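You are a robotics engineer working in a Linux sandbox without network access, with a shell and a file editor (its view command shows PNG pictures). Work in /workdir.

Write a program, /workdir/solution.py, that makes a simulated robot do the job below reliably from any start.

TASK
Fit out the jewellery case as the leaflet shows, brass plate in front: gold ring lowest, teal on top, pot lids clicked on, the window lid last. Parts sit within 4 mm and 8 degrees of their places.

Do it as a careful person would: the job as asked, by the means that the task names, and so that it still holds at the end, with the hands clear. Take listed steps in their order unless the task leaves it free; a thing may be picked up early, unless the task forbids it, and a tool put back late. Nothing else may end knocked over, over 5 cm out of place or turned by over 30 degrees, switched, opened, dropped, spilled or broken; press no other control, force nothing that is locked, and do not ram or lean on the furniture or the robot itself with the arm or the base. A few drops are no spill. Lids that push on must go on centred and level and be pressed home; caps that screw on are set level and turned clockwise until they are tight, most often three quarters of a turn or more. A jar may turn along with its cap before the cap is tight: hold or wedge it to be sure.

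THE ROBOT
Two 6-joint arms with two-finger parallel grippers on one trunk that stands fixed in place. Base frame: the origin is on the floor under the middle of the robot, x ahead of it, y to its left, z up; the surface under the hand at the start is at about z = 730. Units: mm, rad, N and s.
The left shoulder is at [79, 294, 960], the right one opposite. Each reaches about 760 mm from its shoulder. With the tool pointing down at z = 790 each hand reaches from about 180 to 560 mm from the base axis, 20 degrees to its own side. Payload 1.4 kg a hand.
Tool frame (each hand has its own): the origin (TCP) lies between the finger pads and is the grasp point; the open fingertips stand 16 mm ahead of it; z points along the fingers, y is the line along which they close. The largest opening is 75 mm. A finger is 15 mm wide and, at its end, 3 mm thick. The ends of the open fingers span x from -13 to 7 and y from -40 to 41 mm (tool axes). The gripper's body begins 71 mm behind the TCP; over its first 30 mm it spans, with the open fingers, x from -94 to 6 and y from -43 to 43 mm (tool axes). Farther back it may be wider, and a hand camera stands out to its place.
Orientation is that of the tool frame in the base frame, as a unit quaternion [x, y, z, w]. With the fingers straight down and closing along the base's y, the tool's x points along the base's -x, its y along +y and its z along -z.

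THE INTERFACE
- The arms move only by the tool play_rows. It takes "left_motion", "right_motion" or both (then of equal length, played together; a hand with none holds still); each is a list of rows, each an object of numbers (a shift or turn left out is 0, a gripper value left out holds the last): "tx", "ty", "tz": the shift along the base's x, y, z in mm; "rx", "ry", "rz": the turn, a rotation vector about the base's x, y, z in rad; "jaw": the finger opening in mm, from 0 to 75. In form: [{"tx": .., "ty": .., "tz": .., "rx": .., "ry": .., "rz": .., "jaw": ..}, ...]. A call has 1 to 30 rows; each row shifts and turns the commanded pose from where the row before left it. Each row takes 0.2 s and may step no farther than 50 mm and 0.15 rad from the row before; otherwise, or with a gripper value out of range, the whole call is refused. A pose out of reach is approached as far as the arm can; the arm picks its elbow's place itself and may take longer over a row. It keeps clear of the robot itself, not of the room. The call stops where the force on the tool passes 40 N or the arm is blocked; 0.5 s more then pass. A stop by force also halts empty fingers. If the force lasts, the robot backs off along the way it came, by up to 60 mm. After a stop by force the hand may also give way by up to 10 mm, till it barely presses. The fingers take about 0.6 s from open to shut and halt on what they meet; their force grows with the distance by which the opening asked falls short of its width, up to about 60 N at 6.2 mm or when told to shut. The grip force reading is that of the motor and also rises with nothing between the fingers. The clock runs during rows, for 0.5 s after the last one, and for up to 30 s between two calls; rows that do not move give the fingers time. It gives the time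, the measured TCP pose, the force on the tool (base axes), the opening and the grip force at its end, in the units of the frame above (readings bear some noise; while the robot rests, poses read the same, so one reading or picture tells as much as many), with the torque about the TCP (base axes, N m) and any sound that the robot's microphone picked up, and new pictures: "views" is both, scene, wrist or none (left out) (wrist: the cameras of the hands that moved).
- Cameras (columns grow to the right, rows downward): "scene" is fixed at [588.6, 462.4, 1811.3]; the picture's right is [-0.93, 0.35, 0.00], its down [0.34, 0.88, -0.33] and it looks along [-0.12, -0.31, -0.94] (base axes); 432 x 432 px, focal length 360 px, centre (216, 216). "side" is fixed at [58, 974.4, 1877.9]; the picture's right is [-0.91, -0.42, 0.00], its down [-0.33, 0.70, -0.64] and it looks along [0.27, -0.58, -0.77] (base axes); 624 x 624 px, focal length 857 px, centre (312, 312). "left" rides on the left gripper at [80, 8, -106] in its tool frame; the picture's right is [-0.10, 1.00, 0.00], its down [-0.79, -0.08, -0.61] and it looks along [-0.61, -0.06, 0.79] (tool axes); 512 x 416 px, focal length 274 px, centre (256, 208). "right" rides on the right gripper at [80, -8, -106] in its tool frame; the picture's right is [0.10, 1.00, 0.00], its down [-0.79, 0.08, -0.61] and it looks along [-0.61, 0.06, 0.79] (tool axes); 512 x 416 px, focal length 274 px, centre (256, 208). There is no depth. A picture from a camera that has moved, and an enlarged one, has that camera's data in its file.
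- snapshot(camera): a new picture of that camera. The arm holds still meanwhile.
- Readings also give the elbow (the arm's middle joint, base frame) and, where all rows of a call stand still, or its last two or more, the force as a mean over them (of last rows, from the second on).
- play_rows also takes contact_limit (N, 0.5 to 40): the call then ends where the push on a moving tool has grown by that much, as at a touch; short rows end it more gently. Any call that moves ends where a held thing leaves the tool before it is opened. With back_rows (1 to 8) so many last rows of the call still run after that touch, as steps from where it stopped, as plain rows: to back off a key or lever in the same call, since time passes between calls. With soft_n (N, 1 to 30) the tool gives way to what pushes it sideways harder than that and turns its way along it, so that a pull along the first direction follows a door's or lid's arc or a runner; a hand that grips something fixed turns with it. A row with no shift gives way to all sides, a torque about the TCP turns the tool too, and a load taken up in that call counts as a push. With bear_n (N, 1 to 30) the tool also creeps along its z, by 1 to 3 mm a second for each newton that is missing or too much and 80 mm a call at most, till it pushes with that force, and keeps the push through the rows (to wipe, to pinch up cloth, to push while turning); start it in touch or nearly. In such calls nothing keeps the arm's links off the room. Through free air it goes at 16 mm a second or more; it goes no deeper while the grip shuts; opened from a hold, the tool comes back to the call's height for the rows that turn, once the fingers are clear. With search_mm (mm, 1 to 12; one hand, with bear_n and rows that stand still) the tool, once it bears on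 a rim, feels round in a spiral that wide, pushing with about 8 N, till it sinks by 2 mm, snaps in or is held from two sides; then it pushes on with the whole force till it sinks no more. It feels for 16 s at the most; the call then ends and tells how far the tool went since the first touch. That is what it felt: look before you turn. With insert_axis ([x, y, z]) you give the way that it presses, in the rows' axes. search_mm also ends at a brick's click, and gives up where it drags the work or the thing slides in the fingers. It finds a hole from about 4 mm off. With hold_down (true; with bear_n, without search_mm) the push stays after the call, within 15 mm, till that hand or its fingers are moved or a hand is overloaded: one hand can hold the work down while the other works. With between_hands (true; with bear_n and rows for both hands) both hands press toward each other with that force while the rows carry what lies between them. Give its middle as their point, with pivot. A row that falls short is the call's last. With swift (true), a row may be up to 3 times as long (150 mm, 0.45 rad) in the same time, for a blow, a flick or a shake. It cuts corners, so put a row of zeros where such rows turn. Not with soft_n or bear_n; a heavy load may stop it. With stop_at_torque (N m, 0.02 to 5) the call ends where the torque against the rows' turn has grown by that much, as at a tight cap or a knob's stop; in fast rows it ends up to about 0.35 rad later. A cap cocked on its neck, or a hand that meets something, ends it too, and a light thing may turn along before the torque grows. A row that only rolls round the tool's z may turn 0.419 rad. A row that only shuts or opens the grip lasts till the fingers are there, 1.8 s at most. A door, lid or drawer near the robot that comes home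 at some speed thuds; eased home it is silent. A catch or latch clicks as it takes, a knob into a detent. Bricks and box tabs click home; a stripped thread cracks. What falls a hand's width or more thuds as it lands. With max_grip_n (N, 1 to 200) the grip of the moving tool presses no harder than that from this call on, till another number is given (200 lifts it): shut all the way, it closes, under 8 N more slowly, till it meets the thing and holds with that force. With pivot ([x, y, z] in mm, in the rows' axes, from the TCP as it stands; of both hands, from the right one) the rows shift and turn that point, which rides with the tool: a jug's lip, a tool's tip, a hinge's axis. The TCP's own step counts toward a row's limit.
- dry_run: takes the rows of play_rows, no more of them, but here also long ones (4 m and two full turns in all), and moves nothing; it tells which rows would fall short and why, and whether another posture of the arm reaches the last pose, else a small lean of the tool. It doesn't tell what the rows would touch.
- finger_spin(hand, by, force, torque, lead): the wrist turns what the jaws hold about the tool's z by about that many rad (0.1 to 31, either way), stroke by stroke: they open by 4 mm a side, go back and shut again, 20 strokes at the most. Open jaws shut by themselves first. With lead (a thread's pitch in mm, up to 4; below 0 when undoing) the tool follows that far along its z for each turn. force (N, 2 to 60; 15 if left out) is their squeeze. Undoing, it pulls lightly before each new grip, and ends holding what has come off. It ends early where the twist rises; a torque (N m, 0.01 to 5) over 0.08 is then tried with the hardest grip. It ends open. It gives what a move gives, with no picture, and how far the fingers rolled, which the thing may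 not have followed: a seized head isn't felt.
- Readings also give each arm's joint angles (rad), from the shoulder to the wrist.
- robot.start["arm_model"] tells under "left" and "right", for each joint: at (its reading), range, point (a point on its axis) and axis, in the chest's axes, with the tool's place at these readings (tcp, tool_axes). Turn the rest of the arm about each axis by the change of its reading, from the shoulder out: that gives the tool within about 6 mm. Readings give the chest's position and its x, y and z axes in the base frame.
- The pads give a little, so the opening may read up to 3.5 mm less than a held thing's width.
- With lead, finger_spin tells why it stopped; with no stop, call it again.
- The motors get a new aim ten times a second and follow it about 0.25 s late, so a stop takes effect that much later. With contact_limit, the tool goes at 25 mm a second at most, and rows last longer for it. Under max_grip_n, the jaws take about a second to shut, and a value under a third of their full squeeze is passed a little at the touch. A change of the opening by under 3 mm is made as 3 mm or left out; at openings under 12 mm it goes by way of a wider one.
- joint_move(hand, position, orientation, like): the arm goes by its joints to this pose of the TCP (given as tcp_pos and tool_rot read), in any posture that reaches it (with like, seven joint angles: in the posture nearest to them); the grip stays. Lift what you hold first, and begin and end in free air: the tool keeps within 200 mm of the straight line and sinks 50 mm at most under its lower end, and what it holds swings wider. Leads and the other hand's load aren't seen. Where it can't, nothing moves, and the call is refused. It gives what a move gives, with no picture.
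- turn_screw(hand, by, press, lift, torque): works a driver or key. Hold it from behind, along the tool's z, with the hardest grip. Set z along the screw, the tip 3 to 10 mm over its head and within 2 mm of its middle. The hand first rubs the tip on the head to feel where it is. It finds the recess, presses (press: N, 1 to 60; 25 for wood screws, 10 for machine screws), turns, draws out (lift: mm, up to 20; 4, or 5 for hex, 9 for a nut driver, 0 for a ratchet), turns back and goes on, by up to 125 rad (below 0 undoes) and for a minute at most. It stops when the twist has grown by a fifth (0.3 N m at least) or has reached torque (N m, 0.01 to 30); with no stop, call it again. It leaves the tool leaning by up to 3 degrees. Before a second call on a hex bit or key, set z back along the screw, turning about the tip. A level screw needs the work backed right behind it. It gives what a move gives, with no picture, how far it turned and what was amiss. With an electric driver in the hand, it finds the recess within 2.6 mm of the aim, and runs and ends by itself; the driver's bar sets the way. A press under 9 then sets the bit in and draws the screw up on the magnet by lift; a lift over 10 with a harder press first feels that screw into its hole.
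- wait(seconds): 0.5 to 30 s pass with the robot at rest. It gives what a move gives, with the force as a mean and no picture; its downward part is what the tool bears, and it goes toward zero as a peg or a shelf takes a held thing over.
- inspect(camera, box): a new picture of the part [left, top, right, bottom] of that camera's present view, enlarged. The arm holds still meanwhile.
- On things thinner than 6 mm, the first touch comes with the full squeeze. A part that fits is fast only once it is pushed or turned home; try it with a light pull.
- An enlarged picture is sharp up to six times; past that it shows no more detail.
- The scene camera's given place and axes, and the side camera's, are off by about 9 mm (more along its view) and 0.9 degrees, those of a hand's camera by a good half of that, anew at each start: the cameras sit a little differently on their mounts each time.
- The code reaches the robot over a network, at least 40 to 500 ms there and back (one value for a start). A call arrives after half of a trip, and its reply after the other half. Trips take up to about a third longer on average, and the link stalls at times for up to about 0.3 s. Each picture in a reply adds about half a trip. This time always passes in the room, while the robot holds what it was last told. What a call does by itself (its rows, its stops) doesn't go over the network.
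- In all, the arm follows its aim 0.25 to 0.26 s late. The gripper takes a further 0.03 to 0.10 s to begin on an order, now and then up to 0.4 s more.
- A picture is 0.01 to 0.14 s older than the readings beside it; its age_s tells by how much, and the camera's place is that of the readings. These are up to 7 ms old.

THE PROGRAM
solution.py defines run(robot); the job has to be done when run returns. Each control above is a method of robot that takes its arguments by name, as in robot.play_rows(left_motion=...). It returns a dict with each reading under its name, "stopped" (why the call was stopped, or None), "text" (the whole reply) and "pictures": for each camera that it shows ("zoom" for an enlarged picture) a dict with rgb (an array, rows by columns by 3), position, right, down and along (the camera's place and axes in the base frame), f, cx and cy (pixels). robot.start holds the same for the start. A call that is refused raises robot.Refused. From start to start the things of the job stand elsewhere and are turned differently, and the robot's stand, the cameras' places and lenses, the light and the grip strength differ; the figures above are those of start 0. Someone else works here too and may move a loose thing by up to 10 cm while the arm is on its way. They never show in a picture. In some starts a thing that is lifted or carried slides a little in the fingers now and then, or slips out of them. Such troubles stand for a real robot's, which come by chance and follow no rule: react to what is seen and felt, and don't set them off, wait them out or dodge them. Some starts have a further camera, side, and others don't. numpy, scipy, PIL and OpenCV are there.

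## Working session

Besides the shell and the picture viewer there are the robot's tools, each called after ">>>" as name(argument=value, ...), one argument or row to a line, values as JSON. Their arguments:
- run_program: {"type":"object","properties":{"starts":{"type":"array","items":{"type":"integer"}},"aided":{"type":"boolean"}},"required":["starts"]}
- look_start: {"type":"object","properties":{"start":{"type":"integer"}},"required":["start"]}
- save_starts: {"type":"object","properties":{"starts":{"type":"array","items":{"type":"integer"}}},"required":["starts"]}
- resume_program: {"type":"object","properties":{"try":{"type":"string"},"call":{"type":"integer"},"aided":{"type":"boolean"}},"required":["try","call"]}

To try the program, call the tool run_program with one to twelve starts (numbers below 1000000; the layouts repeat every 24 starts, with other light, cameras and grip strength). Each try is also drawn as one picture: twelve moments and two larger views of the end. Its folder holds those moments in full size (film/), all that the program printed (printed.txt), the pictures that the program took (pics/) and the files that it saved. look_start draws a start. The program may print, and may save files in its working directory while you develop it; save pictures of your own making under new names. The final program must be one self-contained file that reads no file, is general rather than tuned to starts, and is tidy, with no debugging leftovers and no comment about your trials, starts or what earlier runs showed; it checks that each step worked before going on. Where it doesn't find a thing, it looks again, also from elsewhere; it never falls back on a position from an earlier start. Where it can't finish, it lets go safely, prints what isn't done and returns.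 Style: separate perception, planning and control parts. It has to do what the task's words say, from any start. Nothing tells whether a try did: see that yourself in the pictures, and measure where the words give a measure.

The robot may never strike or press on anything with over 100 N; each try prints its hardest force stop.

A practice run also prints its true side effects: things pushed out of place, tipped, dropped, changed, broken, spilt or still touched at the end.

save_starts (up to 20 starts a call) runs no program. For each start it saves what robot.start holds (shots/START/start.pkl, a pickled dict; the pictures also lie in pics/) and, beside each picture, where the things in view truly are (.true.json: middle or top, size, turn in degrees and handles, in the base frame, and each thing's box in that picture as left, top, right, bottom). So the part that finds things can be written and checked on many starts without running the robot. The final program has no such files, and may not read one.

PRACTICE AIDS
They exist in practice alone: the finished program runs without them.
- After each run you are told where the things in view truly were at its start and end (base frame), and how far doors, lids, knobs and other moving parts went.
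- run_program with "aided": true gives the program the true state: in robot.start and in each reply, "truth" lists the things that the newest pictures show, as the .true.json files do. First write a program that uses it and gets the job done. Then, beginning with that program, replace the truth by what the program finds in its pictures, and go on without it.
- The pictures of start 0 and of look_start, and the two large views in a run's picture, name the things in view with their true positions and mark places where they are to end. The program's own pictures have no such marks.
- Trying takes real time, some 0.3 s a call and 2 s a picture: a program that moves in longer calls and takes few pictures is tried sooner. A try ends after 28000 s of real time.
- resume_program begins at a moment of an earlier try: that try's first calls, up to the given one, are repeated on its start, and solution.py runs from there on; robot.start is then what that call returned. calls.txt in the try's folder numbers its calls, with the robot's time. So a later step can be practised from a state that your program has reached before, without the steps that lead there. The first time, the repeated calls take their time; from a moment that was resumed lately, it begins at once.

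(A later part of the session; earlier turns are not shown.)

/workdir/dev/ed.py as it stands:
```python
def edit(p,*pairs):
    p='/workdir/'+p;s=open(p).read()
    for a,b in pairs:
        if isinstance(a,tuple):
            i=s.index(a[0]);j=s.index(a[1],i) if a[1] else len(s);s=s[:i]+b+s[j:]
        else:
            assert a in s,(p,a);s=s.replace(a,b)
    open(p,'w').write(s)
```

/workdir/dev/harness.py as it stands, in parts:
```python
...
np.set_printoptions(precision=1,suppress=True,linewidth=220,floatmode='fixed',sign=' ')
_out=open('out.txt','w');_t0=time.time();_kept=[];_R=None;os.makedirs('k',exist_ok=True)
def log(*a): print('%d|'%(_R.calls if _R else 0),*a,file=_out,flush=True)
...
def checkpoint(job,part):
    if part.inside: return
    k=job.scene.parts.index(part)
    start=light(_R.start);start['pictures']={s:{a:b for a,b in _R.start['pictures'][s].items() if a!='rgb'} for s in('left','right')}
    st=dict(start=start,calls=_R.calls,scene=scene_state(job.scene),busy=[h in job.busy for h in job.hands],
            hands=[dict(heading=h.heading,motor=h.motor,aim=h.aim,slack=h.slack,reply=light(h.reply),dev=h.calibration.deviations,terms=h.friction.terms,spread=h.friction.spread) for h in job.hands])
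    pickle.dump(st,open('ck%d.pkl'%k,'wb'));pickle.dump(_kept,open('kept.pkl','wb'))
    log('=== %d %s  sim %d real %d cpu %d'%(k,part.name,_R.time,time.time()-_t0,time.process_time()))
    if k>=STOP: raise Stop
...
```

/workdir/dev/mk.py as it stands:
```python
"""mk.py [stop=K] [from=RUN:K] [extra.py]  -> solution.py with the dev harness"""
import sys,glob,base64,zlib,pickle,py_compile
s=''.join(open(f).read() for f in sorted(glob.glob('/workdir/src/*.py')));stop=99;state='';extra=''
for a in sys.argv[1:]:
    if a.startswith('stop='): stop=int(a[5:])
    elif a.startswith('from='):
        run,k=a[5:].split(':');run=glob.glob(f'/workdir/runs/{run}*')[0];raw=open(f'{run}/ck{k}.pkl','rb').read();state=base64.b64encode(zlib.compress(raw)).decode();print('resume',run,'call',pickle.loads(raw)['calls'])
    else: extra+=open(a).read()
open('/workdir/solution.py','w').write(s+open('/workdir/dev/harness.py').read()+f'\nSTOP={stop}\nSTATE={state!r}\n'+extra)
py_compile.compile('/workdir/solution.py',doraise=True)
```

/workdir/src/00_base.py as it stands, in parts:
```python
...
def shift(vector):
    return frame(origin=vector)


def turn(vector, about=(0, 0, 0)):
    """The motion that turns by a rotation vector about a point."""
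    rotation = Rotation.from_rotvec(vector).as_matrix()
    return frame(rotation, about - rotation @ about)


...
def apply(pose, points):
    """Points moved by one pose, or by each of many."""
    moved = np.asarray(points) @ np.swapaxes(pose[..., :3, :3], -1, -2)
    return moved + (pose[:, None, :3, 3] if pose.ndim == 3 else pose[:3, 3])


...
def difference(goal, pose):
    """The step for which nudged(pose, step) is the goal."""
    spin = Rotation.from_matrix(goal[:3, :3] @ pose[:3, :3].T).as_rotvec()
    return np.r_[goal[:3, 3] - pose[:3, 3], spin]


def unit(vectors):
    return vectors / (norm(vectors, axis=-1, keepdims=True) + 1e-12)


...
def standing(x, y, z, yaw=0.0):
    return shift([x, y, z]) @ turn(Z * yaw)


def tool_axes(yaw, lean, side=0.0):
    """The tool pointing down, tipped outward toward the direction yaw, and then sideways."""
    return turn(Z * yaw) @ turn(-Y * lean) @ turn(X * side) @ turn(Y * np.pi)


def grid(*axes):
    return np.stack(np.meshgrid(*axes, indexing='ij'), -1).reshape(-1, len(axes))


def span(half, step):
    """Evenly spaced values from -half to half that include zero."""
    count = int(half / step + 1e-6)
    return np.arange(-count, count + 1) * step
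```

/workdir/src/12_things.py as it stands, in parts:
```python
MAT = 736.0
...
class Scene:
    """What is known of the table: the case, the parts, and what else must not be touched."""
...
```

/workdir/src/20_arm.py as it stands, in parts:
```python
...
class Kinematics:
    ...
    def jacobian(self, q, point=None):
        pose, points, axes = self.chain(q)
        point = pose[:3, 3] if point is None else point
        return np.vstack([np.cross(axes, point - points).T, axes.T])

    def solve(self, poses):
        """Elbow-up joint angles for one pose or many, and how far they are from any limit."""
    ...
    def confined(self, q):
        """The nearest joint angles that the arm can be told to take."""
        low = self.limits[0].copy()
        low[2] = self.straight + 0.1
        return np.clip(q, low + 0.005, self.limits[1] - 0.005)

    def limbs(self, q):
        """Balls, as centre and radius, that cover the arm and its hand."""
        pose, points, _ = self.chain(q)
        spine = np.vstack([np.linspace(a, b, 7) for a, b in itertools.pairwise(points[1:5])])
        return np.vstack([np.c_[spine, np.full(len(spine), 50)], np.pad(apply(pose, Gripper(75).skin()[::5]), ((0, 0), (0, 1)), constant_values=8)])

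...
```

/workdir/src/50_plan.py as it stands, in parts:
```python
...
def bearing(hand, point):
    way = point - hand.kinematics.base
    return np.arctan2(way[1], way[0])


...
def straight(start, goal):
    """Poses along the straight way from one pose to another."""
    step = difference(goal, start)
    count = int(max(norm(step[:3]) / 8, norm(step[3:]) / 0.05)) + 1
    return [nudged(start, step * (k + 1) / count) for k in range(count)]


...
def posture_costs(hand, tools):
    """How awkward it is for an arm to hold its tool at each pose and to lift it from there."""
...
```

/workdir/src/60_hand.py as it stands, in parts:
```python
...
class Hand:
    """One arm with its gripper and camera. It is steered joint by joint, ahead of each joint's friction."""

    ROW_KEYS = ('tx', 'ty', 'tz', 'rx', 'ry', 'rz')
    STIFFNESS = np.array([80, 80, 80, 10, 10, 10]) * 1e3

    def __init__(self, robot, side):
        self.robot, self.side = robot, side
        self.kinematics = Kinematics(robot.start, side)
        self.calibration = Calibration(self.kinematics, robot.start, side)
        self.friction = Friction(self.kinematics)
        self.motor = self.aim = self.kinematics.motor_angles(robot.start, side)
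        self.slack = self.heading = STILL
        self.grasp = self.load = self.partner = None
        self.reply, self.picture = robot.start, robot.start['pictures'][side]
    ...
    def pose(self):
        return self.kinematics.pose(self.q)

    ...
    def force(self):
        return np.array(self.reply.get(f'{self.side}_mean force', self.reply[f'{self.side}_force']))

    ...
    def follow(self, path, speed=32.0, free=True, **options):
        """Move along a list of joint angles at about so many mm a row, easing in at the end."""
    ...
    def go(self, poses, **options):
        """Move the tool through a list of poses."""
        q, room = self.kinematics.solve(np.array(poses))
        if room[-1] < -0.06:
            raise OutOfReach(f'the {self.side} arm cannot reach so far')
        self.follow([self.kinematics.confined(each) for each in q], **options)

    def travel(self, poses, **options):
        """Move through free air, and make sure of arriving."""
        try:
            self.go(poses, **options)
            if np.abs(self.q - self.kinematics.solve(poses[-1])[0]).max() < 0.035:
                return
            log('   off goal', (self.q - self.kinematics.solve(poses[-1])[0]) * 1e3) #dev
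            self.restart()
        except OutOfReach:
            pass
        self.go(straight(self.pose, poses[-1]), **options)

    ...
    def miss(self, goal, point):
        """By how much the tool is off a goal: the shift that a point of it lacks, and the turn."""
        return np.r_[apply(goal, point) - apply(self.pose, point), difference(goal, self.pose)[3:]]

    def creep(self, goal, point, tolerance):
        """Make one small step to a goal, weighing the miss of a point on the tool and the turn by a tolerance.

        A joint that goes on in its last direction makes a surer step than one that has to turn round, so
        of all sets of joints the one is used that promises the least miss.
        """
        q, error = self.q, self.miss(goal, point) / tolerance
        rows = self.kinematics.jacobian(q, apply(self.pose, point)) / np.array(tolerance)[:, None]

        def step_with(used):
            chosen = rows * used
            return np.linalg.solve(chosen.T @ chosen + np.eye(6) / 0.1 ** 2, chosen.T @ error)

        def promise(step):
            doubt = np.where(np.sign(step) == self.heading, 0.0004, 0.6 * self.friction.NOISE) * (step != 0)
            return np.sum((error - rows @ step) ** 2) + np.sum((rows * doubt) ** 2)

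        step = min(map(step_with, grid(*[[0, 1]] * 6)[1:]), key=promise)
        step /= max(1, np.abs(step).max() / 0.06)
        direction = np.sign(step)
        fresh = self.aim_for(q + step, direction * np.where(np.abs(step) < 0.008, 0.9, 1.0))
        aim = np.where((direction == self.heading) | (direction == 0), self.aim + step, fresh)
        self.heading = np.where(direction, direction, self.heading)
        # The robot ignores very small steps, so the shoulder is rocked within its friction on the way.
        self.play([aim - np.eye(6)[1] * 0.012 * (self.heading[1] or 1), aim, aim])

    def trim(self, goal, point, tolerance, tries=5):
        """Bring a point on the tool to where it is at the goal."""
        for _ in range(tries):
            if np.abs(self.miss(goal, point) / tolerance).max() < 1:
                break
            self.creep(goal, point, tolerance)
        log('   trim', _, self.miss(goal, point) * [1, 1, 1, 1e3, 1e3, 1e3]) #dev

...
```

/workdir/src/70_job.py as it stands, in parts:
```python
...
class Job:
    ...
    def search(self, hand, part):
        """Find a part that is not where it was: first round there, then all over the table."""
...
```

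View /workdir/tmp/m.png

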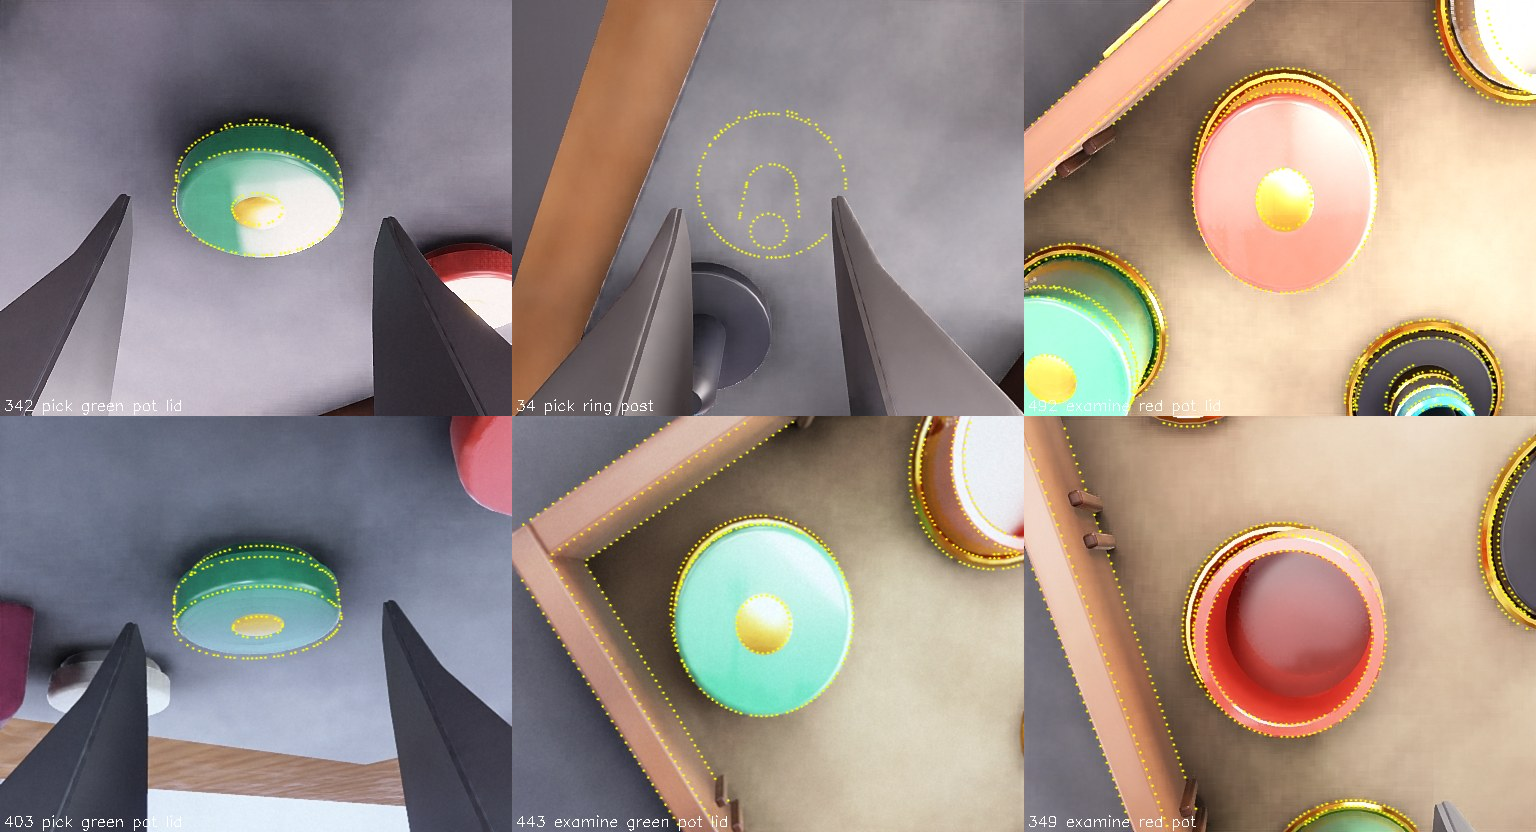

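```bash
cd /workdir; python3 - <<'E'
import re
for s in (0,3,9,12,22):
    L=[l.rstrip() for l in open(f'runs/024_start{s}/out.txt') if not re.search(r"\['stops so far: \d+'\]",l)]
    n=0;part=''
    for i,l in enumerate(L):
        if '===' in l: part=l.split('===')[1].split('sim')[0]
        if 'seated' in l and 'lid' in part and n<3:
            n+=1
            snap=next((k for k in range(1,7) if i+k<len(L) and 'snap' in L[i+k]),None)
            plan=next(x for x in L[i::-1] if ' plan ' in x or 'replan' in x).split('lid')[1]
            sk=[x for x in L[max(0,i-9):i] if 'sink' in x]
            print(s,part,plan,'|',l.split('seated')[1],'snap',snap, 'F',sk[-1].split()[-1] if sk else '')
E
L(){ grep -v "stops so far: [0-9]*'\]" runs/024_start$1/out.txt | cut -c1-130 | awk -F'|' "\$1>=$2 && \$1<=$3"; }; L 3 345 447 | grep -v " case " | cut -c1-100
```

```text
0  14 green pot lid    L w44 o64 s15/15 h0 t0 c0.6 |  [  0.2  -0.1   1.8 -16.8 -31.0  -0.0] snap 2 F 1.0
0  15 red pot lid    L w44 o64 s8/7 h0 t0 c0.1 |  [ -0.4   0.4   4.9   5.9 -27.6   0.0] snap 1 F 8.8
0  15 red pot lid    L w44 o64 s8/7 h0 t0 c0.1 |  [-3.2  1.8  2.6 -9.3 -3.6 -0.0] snap None F 7.3
3  14 green pot lid    R w44 o64 s15/15 h0 t0 c0.4 |  [  0.4   0.5   1.2 -16.1   5.6   0.0] snap 1 F 4.8
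3  15 red pot lid    L w44 o64 s14/14 h0 t0 c0.1 |  [ -0.3  -0.1   2.9 -18.6 -16.6   0.2] snap 2 F 9.3
3  15 red pot lid    L w44 o64 s14/14 h0 t0 c0.1 |  [ -0.1   0.1   0.9 -16.6 -12.6   0.1] snap None F 8.4
9  14 green pot lid    R w44 o64 s7/7 h0 t0 c0.1 |  [  0.3   0.3   0.6   8.6  14.3   0.1] snap 2 F 5.4
9  15 red pot lid    L w44 o64 s1/0 h0 t0 c0.0 |  [  0.3  -0.1   0.3 -21.8 -13.2   0.0] snap 1 F 6.2
9  15 red pot lid    L w44 o64 s0/0 h0 t0 c0.0 |  [-0.2  0.3  3.2 -0.0 -1.1  0.0] snap None F 9.3
12  14 green pot lid    L w44 o64 s23/23 h0 t0 c0.7 |  [  0.6  -0.6   3.9 -19.6 -27.5  -0.0] snap None F 7.9
12  14 green pot lid    L w44 o64 s23/23 h0 t0 c0.7 |  [ -0.2  -0.2   1.8 -17.3 -44.9  -0.1] snap 2 F 7.6
12  14 green pot lid    L w44 o64 s23/23 h0 t0 c0.7 |  [  0.3  -0.0   0.7 -13.9 -23.8  -0.0] snap None F 6.2
22  14 green pot lid    L w44 o64 s30/30 h0 t0 c0.6 |  [-0.6  0.3  4.4 13.7 27.8 -0.1] snap None F 5.2
22  14 green pot lid    L w44 o64 s30/30 h0 t0 c0.6 |  [  0.0   1.8   1.7 -15.4  -1.7   0.1] snap None F 6.6
22  14 green pot lid    L w44 o64 s30/30 h0 t0 c0.6 |  [ -0.5   0.6   2.0 -15.4   4.3  -0.0] snap None F 2.3
348|    trim 2 [ 0.3  0.6  1.7 -4.1 -2.9  7.0]
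351|   load 63 406 [ 1.7 -0.0 -2.1  8.1 18.3 -3.7] gap 42.6
351|   onto 55 247 [ 0.2  0.1  0.2  9.9 -7.4  0.5]
351|   line up [ 1.5  1.0 -1.5 16.7 -9.2 -0.1]
354|    trim 2 [-0.6 -0.4 -0.2  2.2  0.3 -1.9]
355|    sink 8.2 [ 0.2  0.1 -1.5  1.9 -0.2  0.7] -1.2
356|    sink 6.8 [-2.4 -1.6 -3.1 -8.0 12.0  1.2] -1.9
357|    sink 6.3 [ -2.7  -1.8  -4.0 -11.4  14.9   5.3] -0.5
358|    sink 6.0 [ -2.1  -1.6  -2.7 -14.8  17.9   8.9] 0.4
359|    sink 5.8 [ -1.9  -1.5  -2.8 -16.1  19.6   8.9] 1.2
362|   load 61 376 [-0.0  0.0 -0.0  4.2  2.6 -1.9] gap 42.6
362|   onto 41 203 [ 0.5  0.1  0.6  9.9  3.6  0.9]
362|    rub [-1.5 -1.6] [ 0.0] [ 0.3] 1.2
363|    rub [-0.6 -0.9] [-0.9] [ 0.3] 4.41
364|    rub [-0.8 -0.3] [-1.0] [ 0.6] 4.99
365|    rub [-0.2 -0.3] [-0.7] [ 0.6] 5.06
366|    rub [-0.4  0.1] [-0.7] [ 0.9] 5.27
366|    rub [-1.6  0.0] [-0.7] [ 0.6] 5.27
367|    rub [-0.8 -0.1] [-0.8] [ 0.6] 5.31
368|    rub [-0.8 -0.1] [-0.9] [ 0.9] 5.36
369|    rub [-0.3 -0.2] [-0.9] [ 0.9] 6.19
370|    rub [ 0.2  0.2] [-1.0] [ 0.9] 5.69
370|    rub [ 1.3  1.5] [-1.0] [ 0.6] 5.69
371|    rub [ 0.5  0.9] [-0.9] [ 0.6] 5.89
372|    rub [ 0.3  0.5] [-1.0] [ 0.9] 6.9
373|    rub [ 0.1  0.2] [-0.8] [ 0.9] 6.13
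373|    rub [ 1.4 -0.9] [-0.8] [ 0.6] 6.13
374|    rub [ 0.9 -0.2] [-0.9] [ 0.6] 6.24
375|    rub [ 0.2 -0.3] [-0.7] [ 0.6] 5.61
376|    rub [ 0.2  0.2] [-0.9] [ 0.6] 5.38
376|    rub [-1.0 -1.1] [-0.9] [ 0.3] 5.38
377|    rub [-0.6 -0.8] [-0.8] [ 0.3] 4.94
378|    rub [-0.2 -0.5] [-1.0] [ 0.3] 5.05
379|    rub [-0.1 -0.4] [-1.0] [ 0.6] 5.22
380|    rub [-0.0 -0.3] [-1.1] [ 0.9] 5.59
380|    rub [-2.3  0.7] [-1.1] [ 0.6] 5.59
381|    rub [-1.7  0.6] [-0.9] [ 0.6] 5.22
382|    rub [-1.5  0.5] [-1.0] [ 0.9] 5.34
383|    rub [-0.8  0.3] [-1.0] [ 0.9] 5.65
384|    rub [-0.2 -0.1] [-1.2] [ 0.9] 5.26
384|    rub [ 4.2  0.1] [-1.2] [ 0.6] 5.26
385|    rub [ 3.1 -0.0] [-1.3] [ 0.6] 5.69
386|    rub [ 2.6  0.1] [-1.2] [ 0.6] 6.22
387|    rub [ 2.3  0.2] [-1.1] [ 0.9] 5.97
388|    rub [ 1.9  0.2] [-1.1] [ 0.9] 6.27
389|    rub [ 1.4  0.1] [-0.9] [ 0.9] 6.08
390|    rub [ 1.0 -0.2] [-0.8] [ 0.9] 6.02
391|    rub [ 0.5 -0.3] [-0.8] [ 0.9] 7.15
392|   line up [-2.1 -0.7  7.5 -1.5 23.8  1.3]
394|    trim 1 [-0.3  0.3 -0.4 -0.9 -3.8  2.7]
397|   load 59 402 [ -0.2   0.0  -0.0   1.9 -35.6  -0.9] gap 42.6
397|   onto 55 252 [-0.1  0.2 -0.4  3.6 -9.0 -0.3]
397|   line up [  0.0   1.2  -1.9 -24.2  20.5   0.2]
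398|    trim 1 [ -0.2   0.4   0.5 -16.2   3.5  -0.2]
399|    sink 7.0 [  0.1  -0.3  -1.0 -14.4  -6.6  11.1] 1.4
400|    sink 6.4 [ -1.6  -1.2  -3.9 -15.1  -4.1   7.1] 2.4
401|    sink 6.4 [ -2.0  -1.1  -2.9 -13.8  -6.0   7.6] 3.5
402|    sink 5.9 [ -1.5  -0.6  -2.5 -12.5  -7.4   7.1] 4.0
405|   load 64 375 [-0.1 -0.0  0.0 -5.3  2.8  2.1] gap 42.6
405|   onto 44 225 [  0.2   0.2   0.4   3.8  12.7   1.2]
405|    rub [-1.6 -1.5] [ 0.0] [ 0.3] 4.0
406|    rub [-1.3 -1.3] [-0.3] [ 0.6] 4.78
407|    rub [-0.2 -0.5] [-0.3] [ 0.6] 5.03
408|    rub [-0.5  0.0] [-0.5] [ 0.9] 4.19
409|    rub [ 0.5  0.0] [-0.8] [ 0.9] 4.82
409|    rub [-0.7 -0.1] [-0.8] [ 0.6] 4.82
410|    rub [-0.7 -0.1] [-0.6] [ 0.9] 4.94
411|    rub [ 0.1  0.1] [-0.7] [ 0.9] 5.12
411|    rub [ 1.3  1.4] [-0.7] [ 0.6] 5.12
412|    rub [ 0.4  0.7] [-0.6] [ 0.6] 4.7
413|    rub [ 0.1  0.5] [-0.6] [ 0.9] 5.46
414|    rub [-0.4 -0.1] [-1.0] [ 0.9] 7.6
414|    rub [ 0.9 -1.2] [-1.0] [ 0.6] 7.6
415|    rub [ 0.3 -0.6] [-0.9] [ 0.6] 7.06
416|    rub [ 0.1 -0.4] [-0.9] [ 0.9] 6.9
417|    rub [-0.5 -0.6] [-0.5] [ 1.2] 5.62
417|    rub [-1.7 -1.8] [-0.5] [ 0.9] 5.62
418|    rub [-0.2 -0.7] [-1.0] [ 0.9] 5.41
419|    rub [-0.1 -0.2] [-1.2] [ 0.9] 5.46
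419|    rub [-2.4  0.9] [-1.2] [ 0.6] 5.46
420|    rub [-1.7  0.3] [-1.1] [ 0.6] 6.45
421|    rub [-1.6  0.4] [-1.1] [ 0.9] 6.4
422|    rub [-1.2  0.2] [-1.1] [ 0.9] 6.81
423|    rub [-1.1  0.4] [-1.3] [ 1.2] 6.87
424|    rub [ 0.0 -0.2] [-0.8] [ 1.2] 5.5
424|    rub [ 4.4  0.0] [-0.8] [ 0.9] 5.5
425|    rub [ 2.7 -0.0] [-0.9] [ 0.9] 5.29
426|    rub [ 2.2  0.2] [-1.1] [ 0.9] 6.27
427|    rub [ 0.9 -0.2] [-0.4] [ 0.9] 5.61
428|    rub [ 0.2 -0.4] [-1.0] [ 0.9] 6.32
428|   line up [ -2.0  -0.5   7.5  -8.3 -10.3   1.1]
432|    trim 2 [-2.1 -1.7 -1.7 -4.1 19.4  3.9]
435|   load 54 404 [  0.4  -0.0  -0.9 -11.3 -16.0   4.2] gap 42.6
435|   onto 76 275 [-0.1 -0.1 -1.2 -1.5  2.1  0.1]
435|   line up [ -2.0  -0.9  -4.1 -22.5  20.4   0.2]
437|    trim 1 [ 0.3  0.0  0.9  8.9 -1.3 -4.8]
438|    sink 8.7 [ 0.9  0.5 -3.2 11.7 -3.5 -6.4] 0.7
439|    sink 4.8 [-0.2 -0.2 -0.5 13.6 -5.5 -8.3] 0.4
440|    sink 3.6 [ -0.7  -0.6  -3.3  17.2  -9.7 -10.3] 2.0
441|    sink 3.5 [ -0.8  -0.6  -3.5  17.8  -9.3 -13.9] 3.2
442|    sink 3.2 [ -0.5  -0.3  -2.7  18.5 -10.3 -13.9] 4.4
443|    sink 3.1 [ -0.9  -0.7  -2.9  19.5 -11.6 -14.1] 4.8
446|   load 64 355 [-0.6  0.0  0.9  4.4 -4.3 -1.6] gap 42.6
446|   onto 74 145 [ 0.5  0.3  0.3 -0.1  3.8  0.2]
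446|   seated [  0.4   0.5   1.2 -16.1   5.6   0.0]
447|    TEXT None ['heard: snap']
447|   pressed [-0.5 -0.3 -1.7 -3.4  2.6  0.6] [-3.1 -2.3 11.7]
```

```bash
cd /workdir; python3 - <<'E'
import cv2,numpy as np
def t(run,c,k=0):
    im=cv2.imread(f'/workdir/runs/024_start{run}/k/{c:04d}.jpg');return im[:416,512*k:512*k+512]
cv2.imwrite('/workdir/tmp/m.png',np.vstack([np.hstack([t(12,401,1),t(12,401,2),t(12,414,1)]),np.hstack([t(22,491,1),t(22,491,2),t(9,432,2)])]))
E
```

```text
(no output)
```

View /workdir/tmp/m.png

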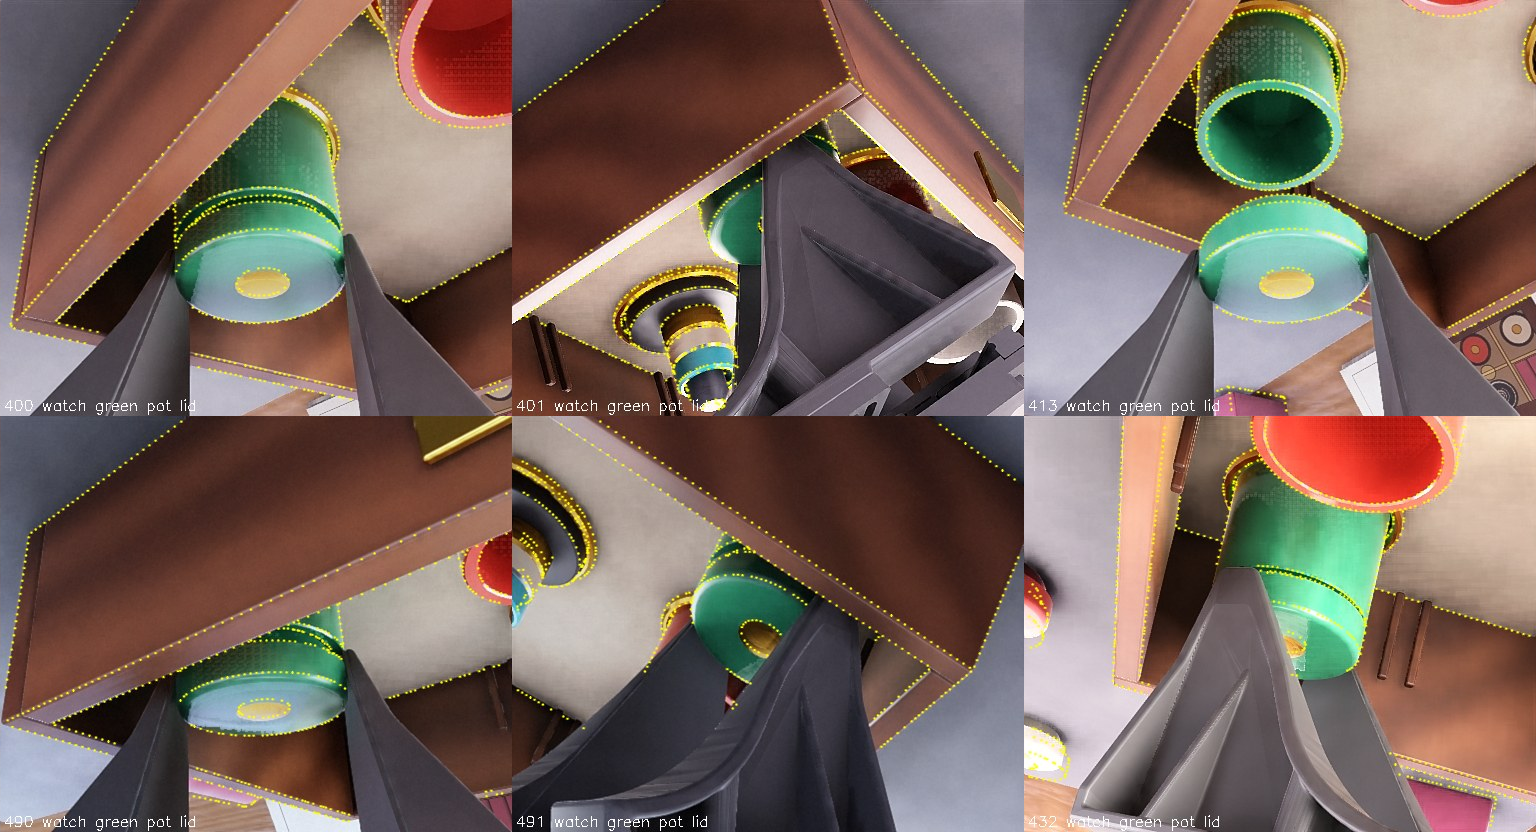

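```bash
cd /workdir; grep -E "snap|TROUBLE|seated|examine" runs/024_start22/out.txt | awk -F'|' '$1>400' | cut -c1-110 | head -24; grep -c rub runs/024_start*/out.txt; python3 - <<'E'
import cv2,numpy as np,glob
fs=sorted(glob.glob('/workdir/runs/024_start3/pics/*'));print(len(fs),fs[200:206])
def t(run,c,k=0):
    im=cv2.imread(f'/workdir/runs/024_start{run}/k/{c:04d}.jpg');return im[:416,512*k:512*k+512]
cv2.imwrite('/workdir/tmp/m.png',np.vstack([np.hstack([t(3,362,1),t(3,405,1),t(3,446,1)]),np.hstack([t(3,362,2),t(3,405,2),t(3,446,2)])]))
E
```

```text
403| TROUBLE the green pot lid is not under the hand
491|   seated [-0.6  0.3  4.4 13.7 27.8 -0.1]
496| TROUBLE the left arm stopped: stopped in row 5 (left hand): the arm was blocked; the commanded pose is no
540|   seated [  0.0   1.8   1.7 -15.4  -1.7   0.1]
545| TROUBLE the left arm stopped: stopped in row 4 (left hand): the arm was blocked; the commanded pose is no
618|   seated [ -0.5   0.6   2.0 -15.4   4.3  -0.0]
623| TROUBLE the left arm stopped: stopped in row 5 (left hand): the arm was blocked; the commanded pose is no
780|   seated [-3.1 -1.1  2.5 23.5  9.9 -0.0]
783|    TEXT stopped in row 6 (left hand): the arm was blocked; the commanded pose is now the measured one ['h
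784| TROUBLE the left arm stopped: stopped in row 6 (left hand): the arm was blocked; the commanded pose is no
915|   seated [  5.0  -4.4   5.1  -9.5 -35.5   0.0]
926|  examine green pot lid left 47 165 [ 0.9 -1.6  3.8 -5.9 -0.8 -0.0]
928|  examine green pot lid left 59 324 [ 2.1 -1.7  3.7 -6.6 -7.8  0.1]
1024|   seated [ 1.5 -1.0  4.8 -0.8  6.5 -0.0]
1028| TROUBLE the left arm stopped: stopped in row 6 (left hand): the arm was blocked; the commanded pose is n
1250|   seated [ 0.2 -0.2  4.4 -8.4  4.0  0.0]
1255| TROUBLE the left arm stopped: stopped in row 3 (left hand): the arm was blocked; the commanded pose is n
1334|   seated [ 1.1 -0.9  4.9 13.0  3.8 -0.1]
1339| TROUBLE the left arm stopped: stopped in row 4 (left hand): the arm was blocked; the commanded pose is n
1420|   seated [ 2.6 -0.9  4.6  9.5  1.8 -0.1]
1425| TROUBLE the left arm stopped: stopped in row 3 (left hand): the arm was blocked; the commanded pose is n
runs/024_start0/out.txt:268
runs/024_start12/out.txt:198
runs/024_start19/out.txt:0
runs/024_start22/out.txt:548
runs/024_start3/out.txt:246
runs/024_start9/out.txt:10
536 ['/workdir/runs/024_start3/pics/275_zoom.json', '/workdir/runs/024_start3/pics/275_zoom.png', '/workdir/runs/024_start3/pics/276_right.json', '/workdir/runs/024_start3/pics/276_right.png', '/workdir/runs/024_start3/pics/280_zoom.json', '/workdir/runs/024_start3/pics/280_zoom.png']
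```

View /workdir/tmp/m.png

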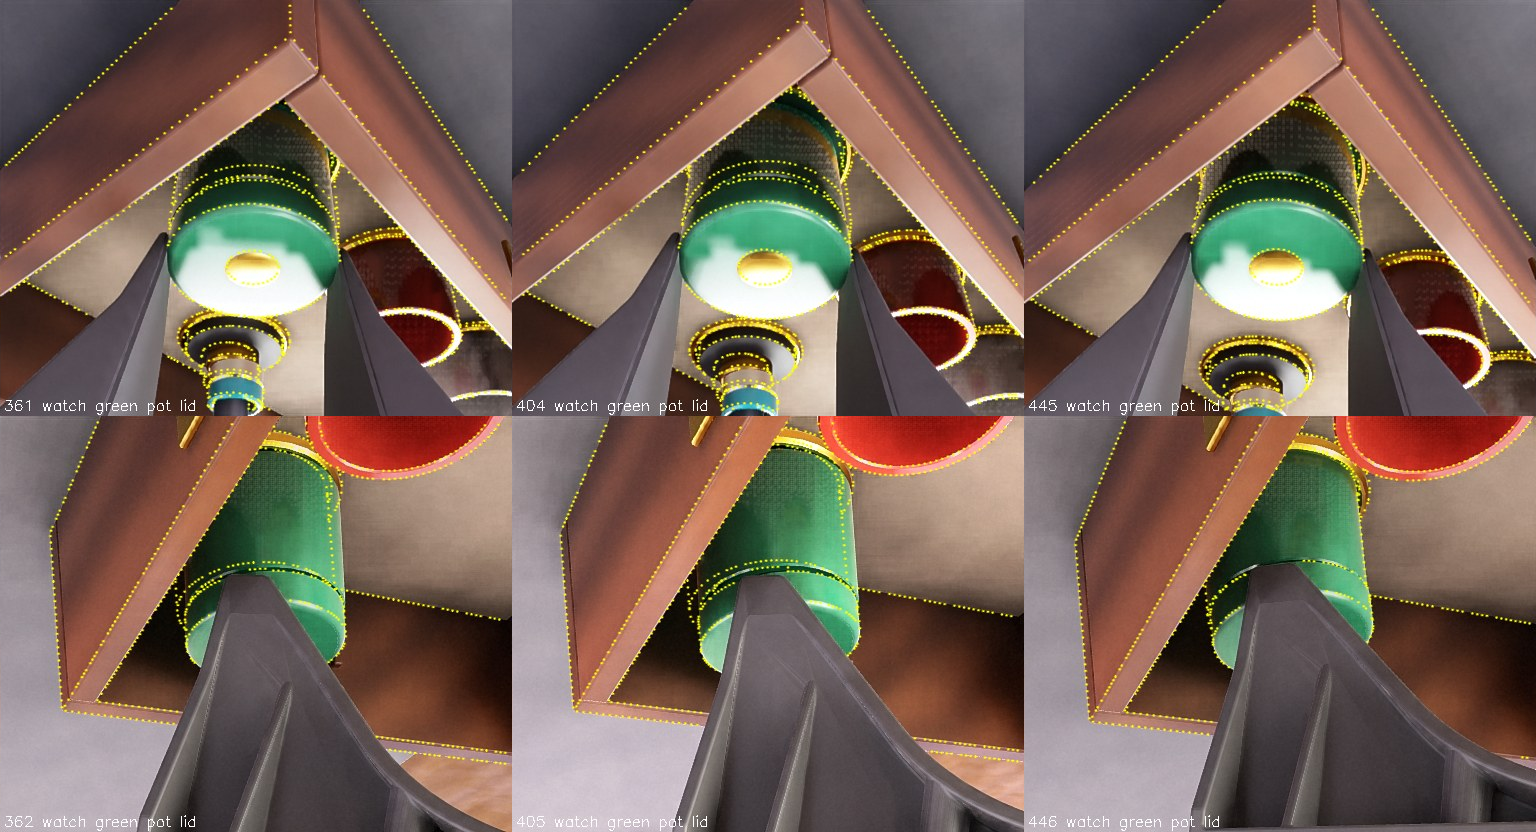

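```bash
cd /workdir; python3 - <<'E'
import re
for s in (0,3,9,12,22):
    L=[l.rstrip() for l in open(f'runs/024_start{s}/out.txt') if not re.search(r"\['stops so far: \d+'\]",l)]
    part=''
    for i,l in enumerate(L):
        if '===' in l: part=l.split('===')[1].split('sim')[0]
        if 'seated' in l and 'lid' not in part and ('pot' in part or 'post' in part):
            sk=[x.split('sink')[1] for x in L[max(0,i-7):i] if 'sink' in x]
            ex=next(x for x in L[i:] if 'examine' in x)
            print(s,part[3:13],'| h',' '.join(x.split()[0]+'/'+x.split()[-1] for x in sk),sk[-1][sk[-1].index('['):][:16],'| seated',l.split('seated')[1],'| ex',ex[ex.index('['):])
E
grep -E "onto|plan" runs/024_start22/out.txt | awk -F'|' '$1>400 && $1<620' | cut -c1-100 | head -20
```

```text
0 ring post  | h 4.4/-1.7 1.9/-2.4 1.7/-1.4 1.6/-2.6 1.7/-0.6 [-1.3  0.8 -1.7  | seated  [  0.3  -0.9   0.4 -19.6 -34.3  -0.0] | ex [ 0.1 -0.8 -0.1  0.0  0.1 -0.0]
0  green pot | h 0.6/1.8 [   0.5   -0.2   | seated  [ -0.5  -1.3  -0.4 -19.5 -14.0   0.2] | ex [ 0.5  1.5 -0.2  0.8 -0.3 -0.0]
0  red pot   | h 5.2/3.8 4.5/6.3 4.2/6.1 3.9/6.7 [-4.9  1.7 -2.7  | seated  [  5.6  -1.7   3.1   1.0 -21.7   0.0] | ex [ 3.8 -0.5  1.7 -1.0 -5.3 -0.0]
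0  white pot | h 4.0/6.3 3.1/7.5 1.4/9.0 0.0/7.6 [ -2.7  -0.7  -0 | seated  [  3.3   0.6  -0.3  13.4 -24.3  -0.1] | ex [-0.8 -0.6  0.2 -0.1  3.3  0.0]
3 ring post  | h 1.0/-1.6 [  0.1   0.1  -1 | seated  [  0.5  -0.7   0.1   9.5 -10.2   0.0] | ex [ 0.5 -0.8 -0.1  0.1 -0.0  0.0]
3  green pot | h 4.5/-1.9 4.1/-0.2 4.1/-0.3 3.8/1.3 [ -2.3  -1.6  -2 | seated  [  3.1   2.0   3.7  22.9 -28.1  -0.2] | ex [ 0.3 -0.9  2.3 -1.6 -0.8  0.0]
3  red pot   | h 3.7/1.1 0.8/0.8 [ -0.7  -0.8  -0 | seated  [ -0.5   0.2   0.3 -14.3 -14.1  -0.1] | ex [-0.2  0.0  0.3  0.1  0.4  0.0]
3  white pot | h 3.9/-2.4 3.8/-1.1 3.8/-1.5 3.5/-0.4 [  -1.0   -1.3   | seated  [  1.3   0.8   3.0  40.9 -26.3  -0.3] | ex [ 0.6 -1.2  0.4 -0.0  0.2  0.0]
406|  plan green pot lid L w44 o64 s31/30 h0 t0 c1.2
426|   onto 83 312 [ 0.1 -0.2  0.2 -4.9 -4.1  0.3]
426|  replan green pot lid L w44 o64 s30/30 h0 t0 c0.6
434|   onto 78 321 [ 0.1 -0.1  0.1 -2.2 -3.0  0.1]
440|   onto 74 95 [-0.1 -0.0 -0.0 -1.0  1.6 -0.1]
450|   onto 75 52 [ 0.1 -0.3  0.2  3.0 -0.3 -0.0]
480|   onto 70 93 [-0.5 -0.6 -0.3 -1.4 -2.0  0.1]
491|   onto 71 59 [ 0.2 -0.1  0.0  0.5  2.2 -0.1]
508|   onto 12 311 [ 0.4 -0.6 -0.3  0.1  5.1 -0.1]
515|   onto 32 91 [-0.4  0.5 -0.0 -4.4 -4.2  0.3]
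523|   onto 33 60 [-0.5 -0.4 -0.2  0.3 -3.2  0.2]
540|   onto 62 33 [-0.2  0.0  0.1  0.6 -0.6  0.0]
556|   onto 12 299 [ 0.8  0.1  0.1 -1.9  7.1 -0.3]
563|   onto 35 140 [-0.6  0.1  0.0  1.6 -6.8  0.3]
573|   onto 34 91 [ 0.7  0.3  0.1  4.5  0.2 -0.1]
608|   onto 31 144 [-0.1 -0.8 -0.0 -4.0 -1.6  0.1]
618|   onto 77 64 [ 0.7  0.9  0.1  1.1  2.7 -0.1]Traceback (most recent call last):
  File "<stdin>", line 10, in <module>
IndexError: list index out of range
```

```bash
cd /workdir; cat > tmp/e.py <<'E'
exec(open('/workdir/dev/ed.py').read())
edit('src/60_hand.py',
("def creep(self, goal, point, tolerance):","def creep(self, goal, point, tolerance, elbow=True):"),
("""        A joint that goes on in its last direction makes a surer step than one that has to turn round, so
        of all sets of joints the one is used that promises the least miss.
""","""        A joint that goes on in its last direction makes a surer step than one that has to turn round, and
        the elbow moves in jerks, so of all sets of joints the one is used that promises the least miss.
"""),
("doubt = np.where(np.sign(step) == self.heading, 0.0004, 0.6 * self.friction.NOISE) * (step != 0)","doubt = np.where(np.sign(step) == self.heading, self.JERK, 0.6 * self.friction.NOISE + self.JERK) * (step != 0)"),
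("grid(*[[0, 1]] * 6)[1:]), key=promise)","grid(*[[0, 1]] * 2, [0, elbow], *[[0, 1]] * 3)[1:]), key=promise)"),
("    STIFFNESS = np.array([80, 80, 80, 10, 10, 10]) * 1e3\n","    STIFFNESS = np.array([80, 80, 80, 10, 10, 10]) * 1e3\n    JERK = np.array([0.4, 0.8, 2.5, 0.4, 0.4, 0.4]) / 1e3\n"),
("""        self.heading = np.where(direction, direction, self.heading)
""","""        before = (self.side, self.heading, self.motor, self.aim, q, step) #dev
        self.heading = np.where(direction, direction, self.heading)
"""),
("""(self.heading[1] or 1), aim, aim])
""","""(self.heading[1] or 1), aim, aim])
        _creeps.append((_R.calls, *before, self.motor, self.aim, self.q)) #dev
"""),
("    def trim(self",'''    def short_of(self, goal, point, height):
        """The pose from which a point on the tool sinks by a height to the goal without the elbow."""
        q = self.kinematics.nearest(goal)
        rows = self.kinematics.jacobian(q, apply(goal, point)) * [1, 1, 0, 1, 1, 1] * np.repeat([1, 10], 3)[:, None]
        return self.kinematics.pose(q + np.linalg.lstsq(rows, np.r_[height * Z, 0, 0, 0], rcond=None)[0])

    def trim(self'''),
(("        q, room = self.kinematics.solve(np.array(poses))","    def travel("),"""        self.follow([self.kinematics.nearest(pose) for pose in poses], **options)

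"""),
("np.abs(self.q - self.kinematics.solve(poses[-1])[0]).max() < 0.035","np.abs(self.q - self.kinematics.nearest(poses[-1])).max() < 0.035"),
)
edit('src/20_arm.py',("    def limbs(self",'''    def nearest(self, pose):
        """Joint angles for a pose; where it is out of reach, the tool leans as little as will bring it there."""
        across = unit(np.cross(Z, pose[:3, 3] - self.base))
        q, room = self.solve(pose)
        if room < 0.03:
            leans = np.array(sorted(span(0.6, 0.01), key=abs))
            q, room = self.solve(np.array([turn(across * lean, pose[:3, 3]) @ pose for lean in leans]))
            q = q[np.argmax(np.minimum(room, 0.03) - 0.1 * np.abs(leans))]
        return self.confined(q)

    def limbs(self'''))
edit('dev/harness.py',("_kept=[];","_kept=[];_creeps=[];"),("pickle.dump(_kept,open('kept.pkl','wb'))\n    log(","pickle.dump(_kept,open('kept.pkl','wb'));pickle.dump(_creeps,open('creeps.pkl','wb'))\n    log("))
s=open('/workdir/dev/harness.py').read()
open('/workdir/dev/harness.py','w').write(s.rstrip('\n')+";pickle.dump(_creeps,open('creeps.pkl','wb'))\n")
E
python3 tmp/e.py; cat > exp/e11.py <<'E'

def experiment(job):
    job.scene=Scene(standing(600,130,MAT));rng=np.random.default_rng(int(_R.start['left_tcp_pos'][0]*10))
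    pt=16*Z;tol=np.array([.6,.6,2.5,.02,.02,.1])
    for h in job.hands:
        s=np.sign(h.kinematics.base[1])
        for k in range(6):
            while True:
                p=np.array([rng.uniform(350,620),s*rng.uniform(-50,250),835]);lean=rng.choice([0,.13,.26,.5])
                G=shift(p)@tool_axes(rng.choice([0,np.pi/2,-np.pi/2])*(lean==0)+bearing(h,p)*(lean>0)+rng.uniform(-.5,.5)*(lean>0),lean)
                if posture_costs(h,G[None])[0]<3: break
            job.travel(h,shift(Z*35)@G)
            A=h.short_of(G,pt,8);log('POSE',h.side,p,lean,difference(A,G)*[1,1,1,1e3,1e3,1e3])
            h.go(straight(h.pose,A),speed=8,free=False);log('  arr',h.miss(A,pt)*[1,1,1,1e3,1e3,1e3])
            for i in range(3):
                if np.abs(h.miss(A,pt)/tol).max()<1: break
                h.creep(A,pt,tol);log('  trim',h.miss(A,pt)*[1,1,1,1e3,1e3,1e3])
            for i in range(3):
                ht=-h.miss(G,pt)[2];S=h.short_of(G,pt,max(ht-3,0))
                h.creep(S,pt,tol*[1,1,.4,2,2,1],elbow=False);log('  sink %.1f'%-h.miss(G,pt)[2],h.miss(S,pt)*[1,1,1,1e3,1e3,1e3],h.force[2])
E
python3 dev/mk.py exp/e11.py
```

```text
(no output)
```

>>> run_program(
  starts=[1,2],
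)

```text
start 1: the program ran to its end; ended at 169 s after 87 calls; force stops 0; side effects: none; picture: runs/025_start1/film.png
truly, at the start (base frame, mm): walnut jewellery case middle [544.0, 30.0, 764.0], turned -90.0 degrees; long divider middle [435.0, 310.0, 758.0], turned -90.0 degrees; short divider middle [395.0, 310.0, 758.0], turned -90.0 degrees; short divider middle [355.0, 310.0, 758.0], turned -90.0 degrees; pink ring roll middle [609.0, -271.0, 754.0], turned 162.0 degrees; pink ring roll middle [609.0, -130.0, 754.0], turned -107.0 degrees; pink ring roll middle [693.0, -338.0, 751.0], turned 89.0 degrees; blue watch pillow middle [535.0, -424.0, 754.0], turned -108.0 degrees; black ring post middle [332.0, 129.0, 758.0], turned -153.0 degrees; gold band ring middle [372.0, 10.0, 740.0], turned -92.0 degrees; silver band ring middle [374.0, -87.0, 740.0], turned 35.0 degrees; teal band ring middle [388.0, 59.0, 740.0], turned 100.0 degrees; white earring pot middle [500.0, -245.0, 752.0], turned -90.0 degrees; red earring pot middle [500.0, -330.0, 752.0], turned -90.0 degrees; green earring pot middle [500.0, -160.0, 752.0], turned -90.0 degrees; window lid middle [570.0, 310.0, 755.0], turned -90.0 degrees
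truly, at the end (base frame, mm): walnut jewellery case middle [544.0, 30.0, 764.0], turned -90.0 degrees; long divider middle [435.0, 310.0, 758.0], turned -90.0 degrees; short divider middle [395.0, 310.0, 758.0], turned -90.0 degrees; short divider middle [355.0, 310.0, 758.0], turned -90.0 degrees; pink ring roll middle [609.0, -271.0, 754.0], turned 162.0 degrees; pink ring roll middle [609.0, -130.0, 754.0], turned -107.0 degrees; pink ring roll middle [693.0, -338.0, 751.0], turned 89.0 degrees; blue watch pillow middle [535.0, -424.0, 754.0], turned -108.0 degrees; black ring post middle [332.0, 129.0, 758.0], turned -153.0 degrees; gold band ring middle [372.0, 10.0, 740.0], turned -92.0 degrees; silver band ring middle [374.0, -87.0, 740.0], turned 35.0 degrees; teal band ring middle [388.0, 59.0, 740.0], turned 100.0 degrees; white earring pot middle [500.0, -245.0, 752.0], turned -90.0 degrees; red earring pot middle [500.0, -330.0, 752.0], turned -90.0 degrees; green earring pot middle [500.0, -160.0, 752.0], turned -90.0 degrees; window lid middle [570.0, 310.0, 755.0], turned -90.0 degrees

start 2: the program ran to its end; ended at 174 s after 87 calls; force stops 0; side effects: none; picture: runs/025_start2/film.png
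truly, at the start (base frame, mm): walnut jewellery case middle [545.0, 220.0, 764.0], turned -90.0 degrees; long divider middle [435.0, 500.0, 758.0], turned -90.0 degrees; short divider middle [395.0, 500.0, 758.0], turned -90.0 degrees; short divider middle [355.0, 500.0, 758.0], turned -90.0 degrees; pink ring roll middle [333.0, -4.0, 754.0], turned -99.0 degrees; pink ring roll middle [568.0, -24.0, 754.0], turned 34.0 degrees; pink ring roll middle [316.0, -108.0, 753.0], turned 49.0 degrees; blue watch pillow middle [656.0, -55.0, 754.0], turned 56.0 degrees; black ring post middle [337.0, 347.0, 758.0], turned 86.0 degrees; gold band ring middle [386.0, 180.0, 740.0], turned -90.0 degrees; silver band ring middle [386.0, 120.0, 740.0], turned -90.0 degrees; teal band ring middle [386.0, 240.0, 740.0], turned -90.0 degrees; white earring pot middle [501.0, -55.0, 752.0], turned -90.0 degrees; red earring pot middle [501.0, -140.0, 752.0], turned -90.0 degrees; green earring pot middle [482.0, 27.0, 752.0], turned 84.0 degrees; window lid middle [570.0, 500.0, 755.0], turned -90.0 degrees
truly, at the end (base frame, mm): walnut jewellery case middle [545.0, 220.0, 764.0], turned -90.0 degrees; long divider middle [435.0, 500.0, 758.0], turned -90.0 degrees; short divider middle [395.0, 500.0, 758.0], turned -90.0 degrees; short divider middle [355.0, 500.0, 758.0], turned -90.0 degrees; pink ring roll middle [333.0, -4.0, 754.0], turned -99.0 degrees; pink ring roll middle [568.0, -24.0, 754.0], turned 34.0 degrees; pink ring roll middle [316.0, -108.0, 753.0], turned 49.0 degrees; blue watch pillow middle [656.0, -55.0, 754.0], turned 56.0 degrees; black ring post middle [337.0, 347.0, 758.0], turned 86.0 degrees; gold band ring middle [386.0, 180.0, 740.0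], turned -90.0 degrees; silver band ring middle [386.0, 120.0, 740.0], turned -90.0 degrees; teal band ring middle [386.0, 240.0, 740.0], turned -90.0 degrees; white earring pot middle [501.0, -55.0, 752.0], turned -90.0 degrees; red earring pot middle [501.0, -140.0, 752.0], turned -90.0 degrees; green earring pot middle [482.0, 27.0, 752.0], turned 84.0 degrees; window lid middle [570.0, 500.0, 755.0], turned -90.0 degrees
```

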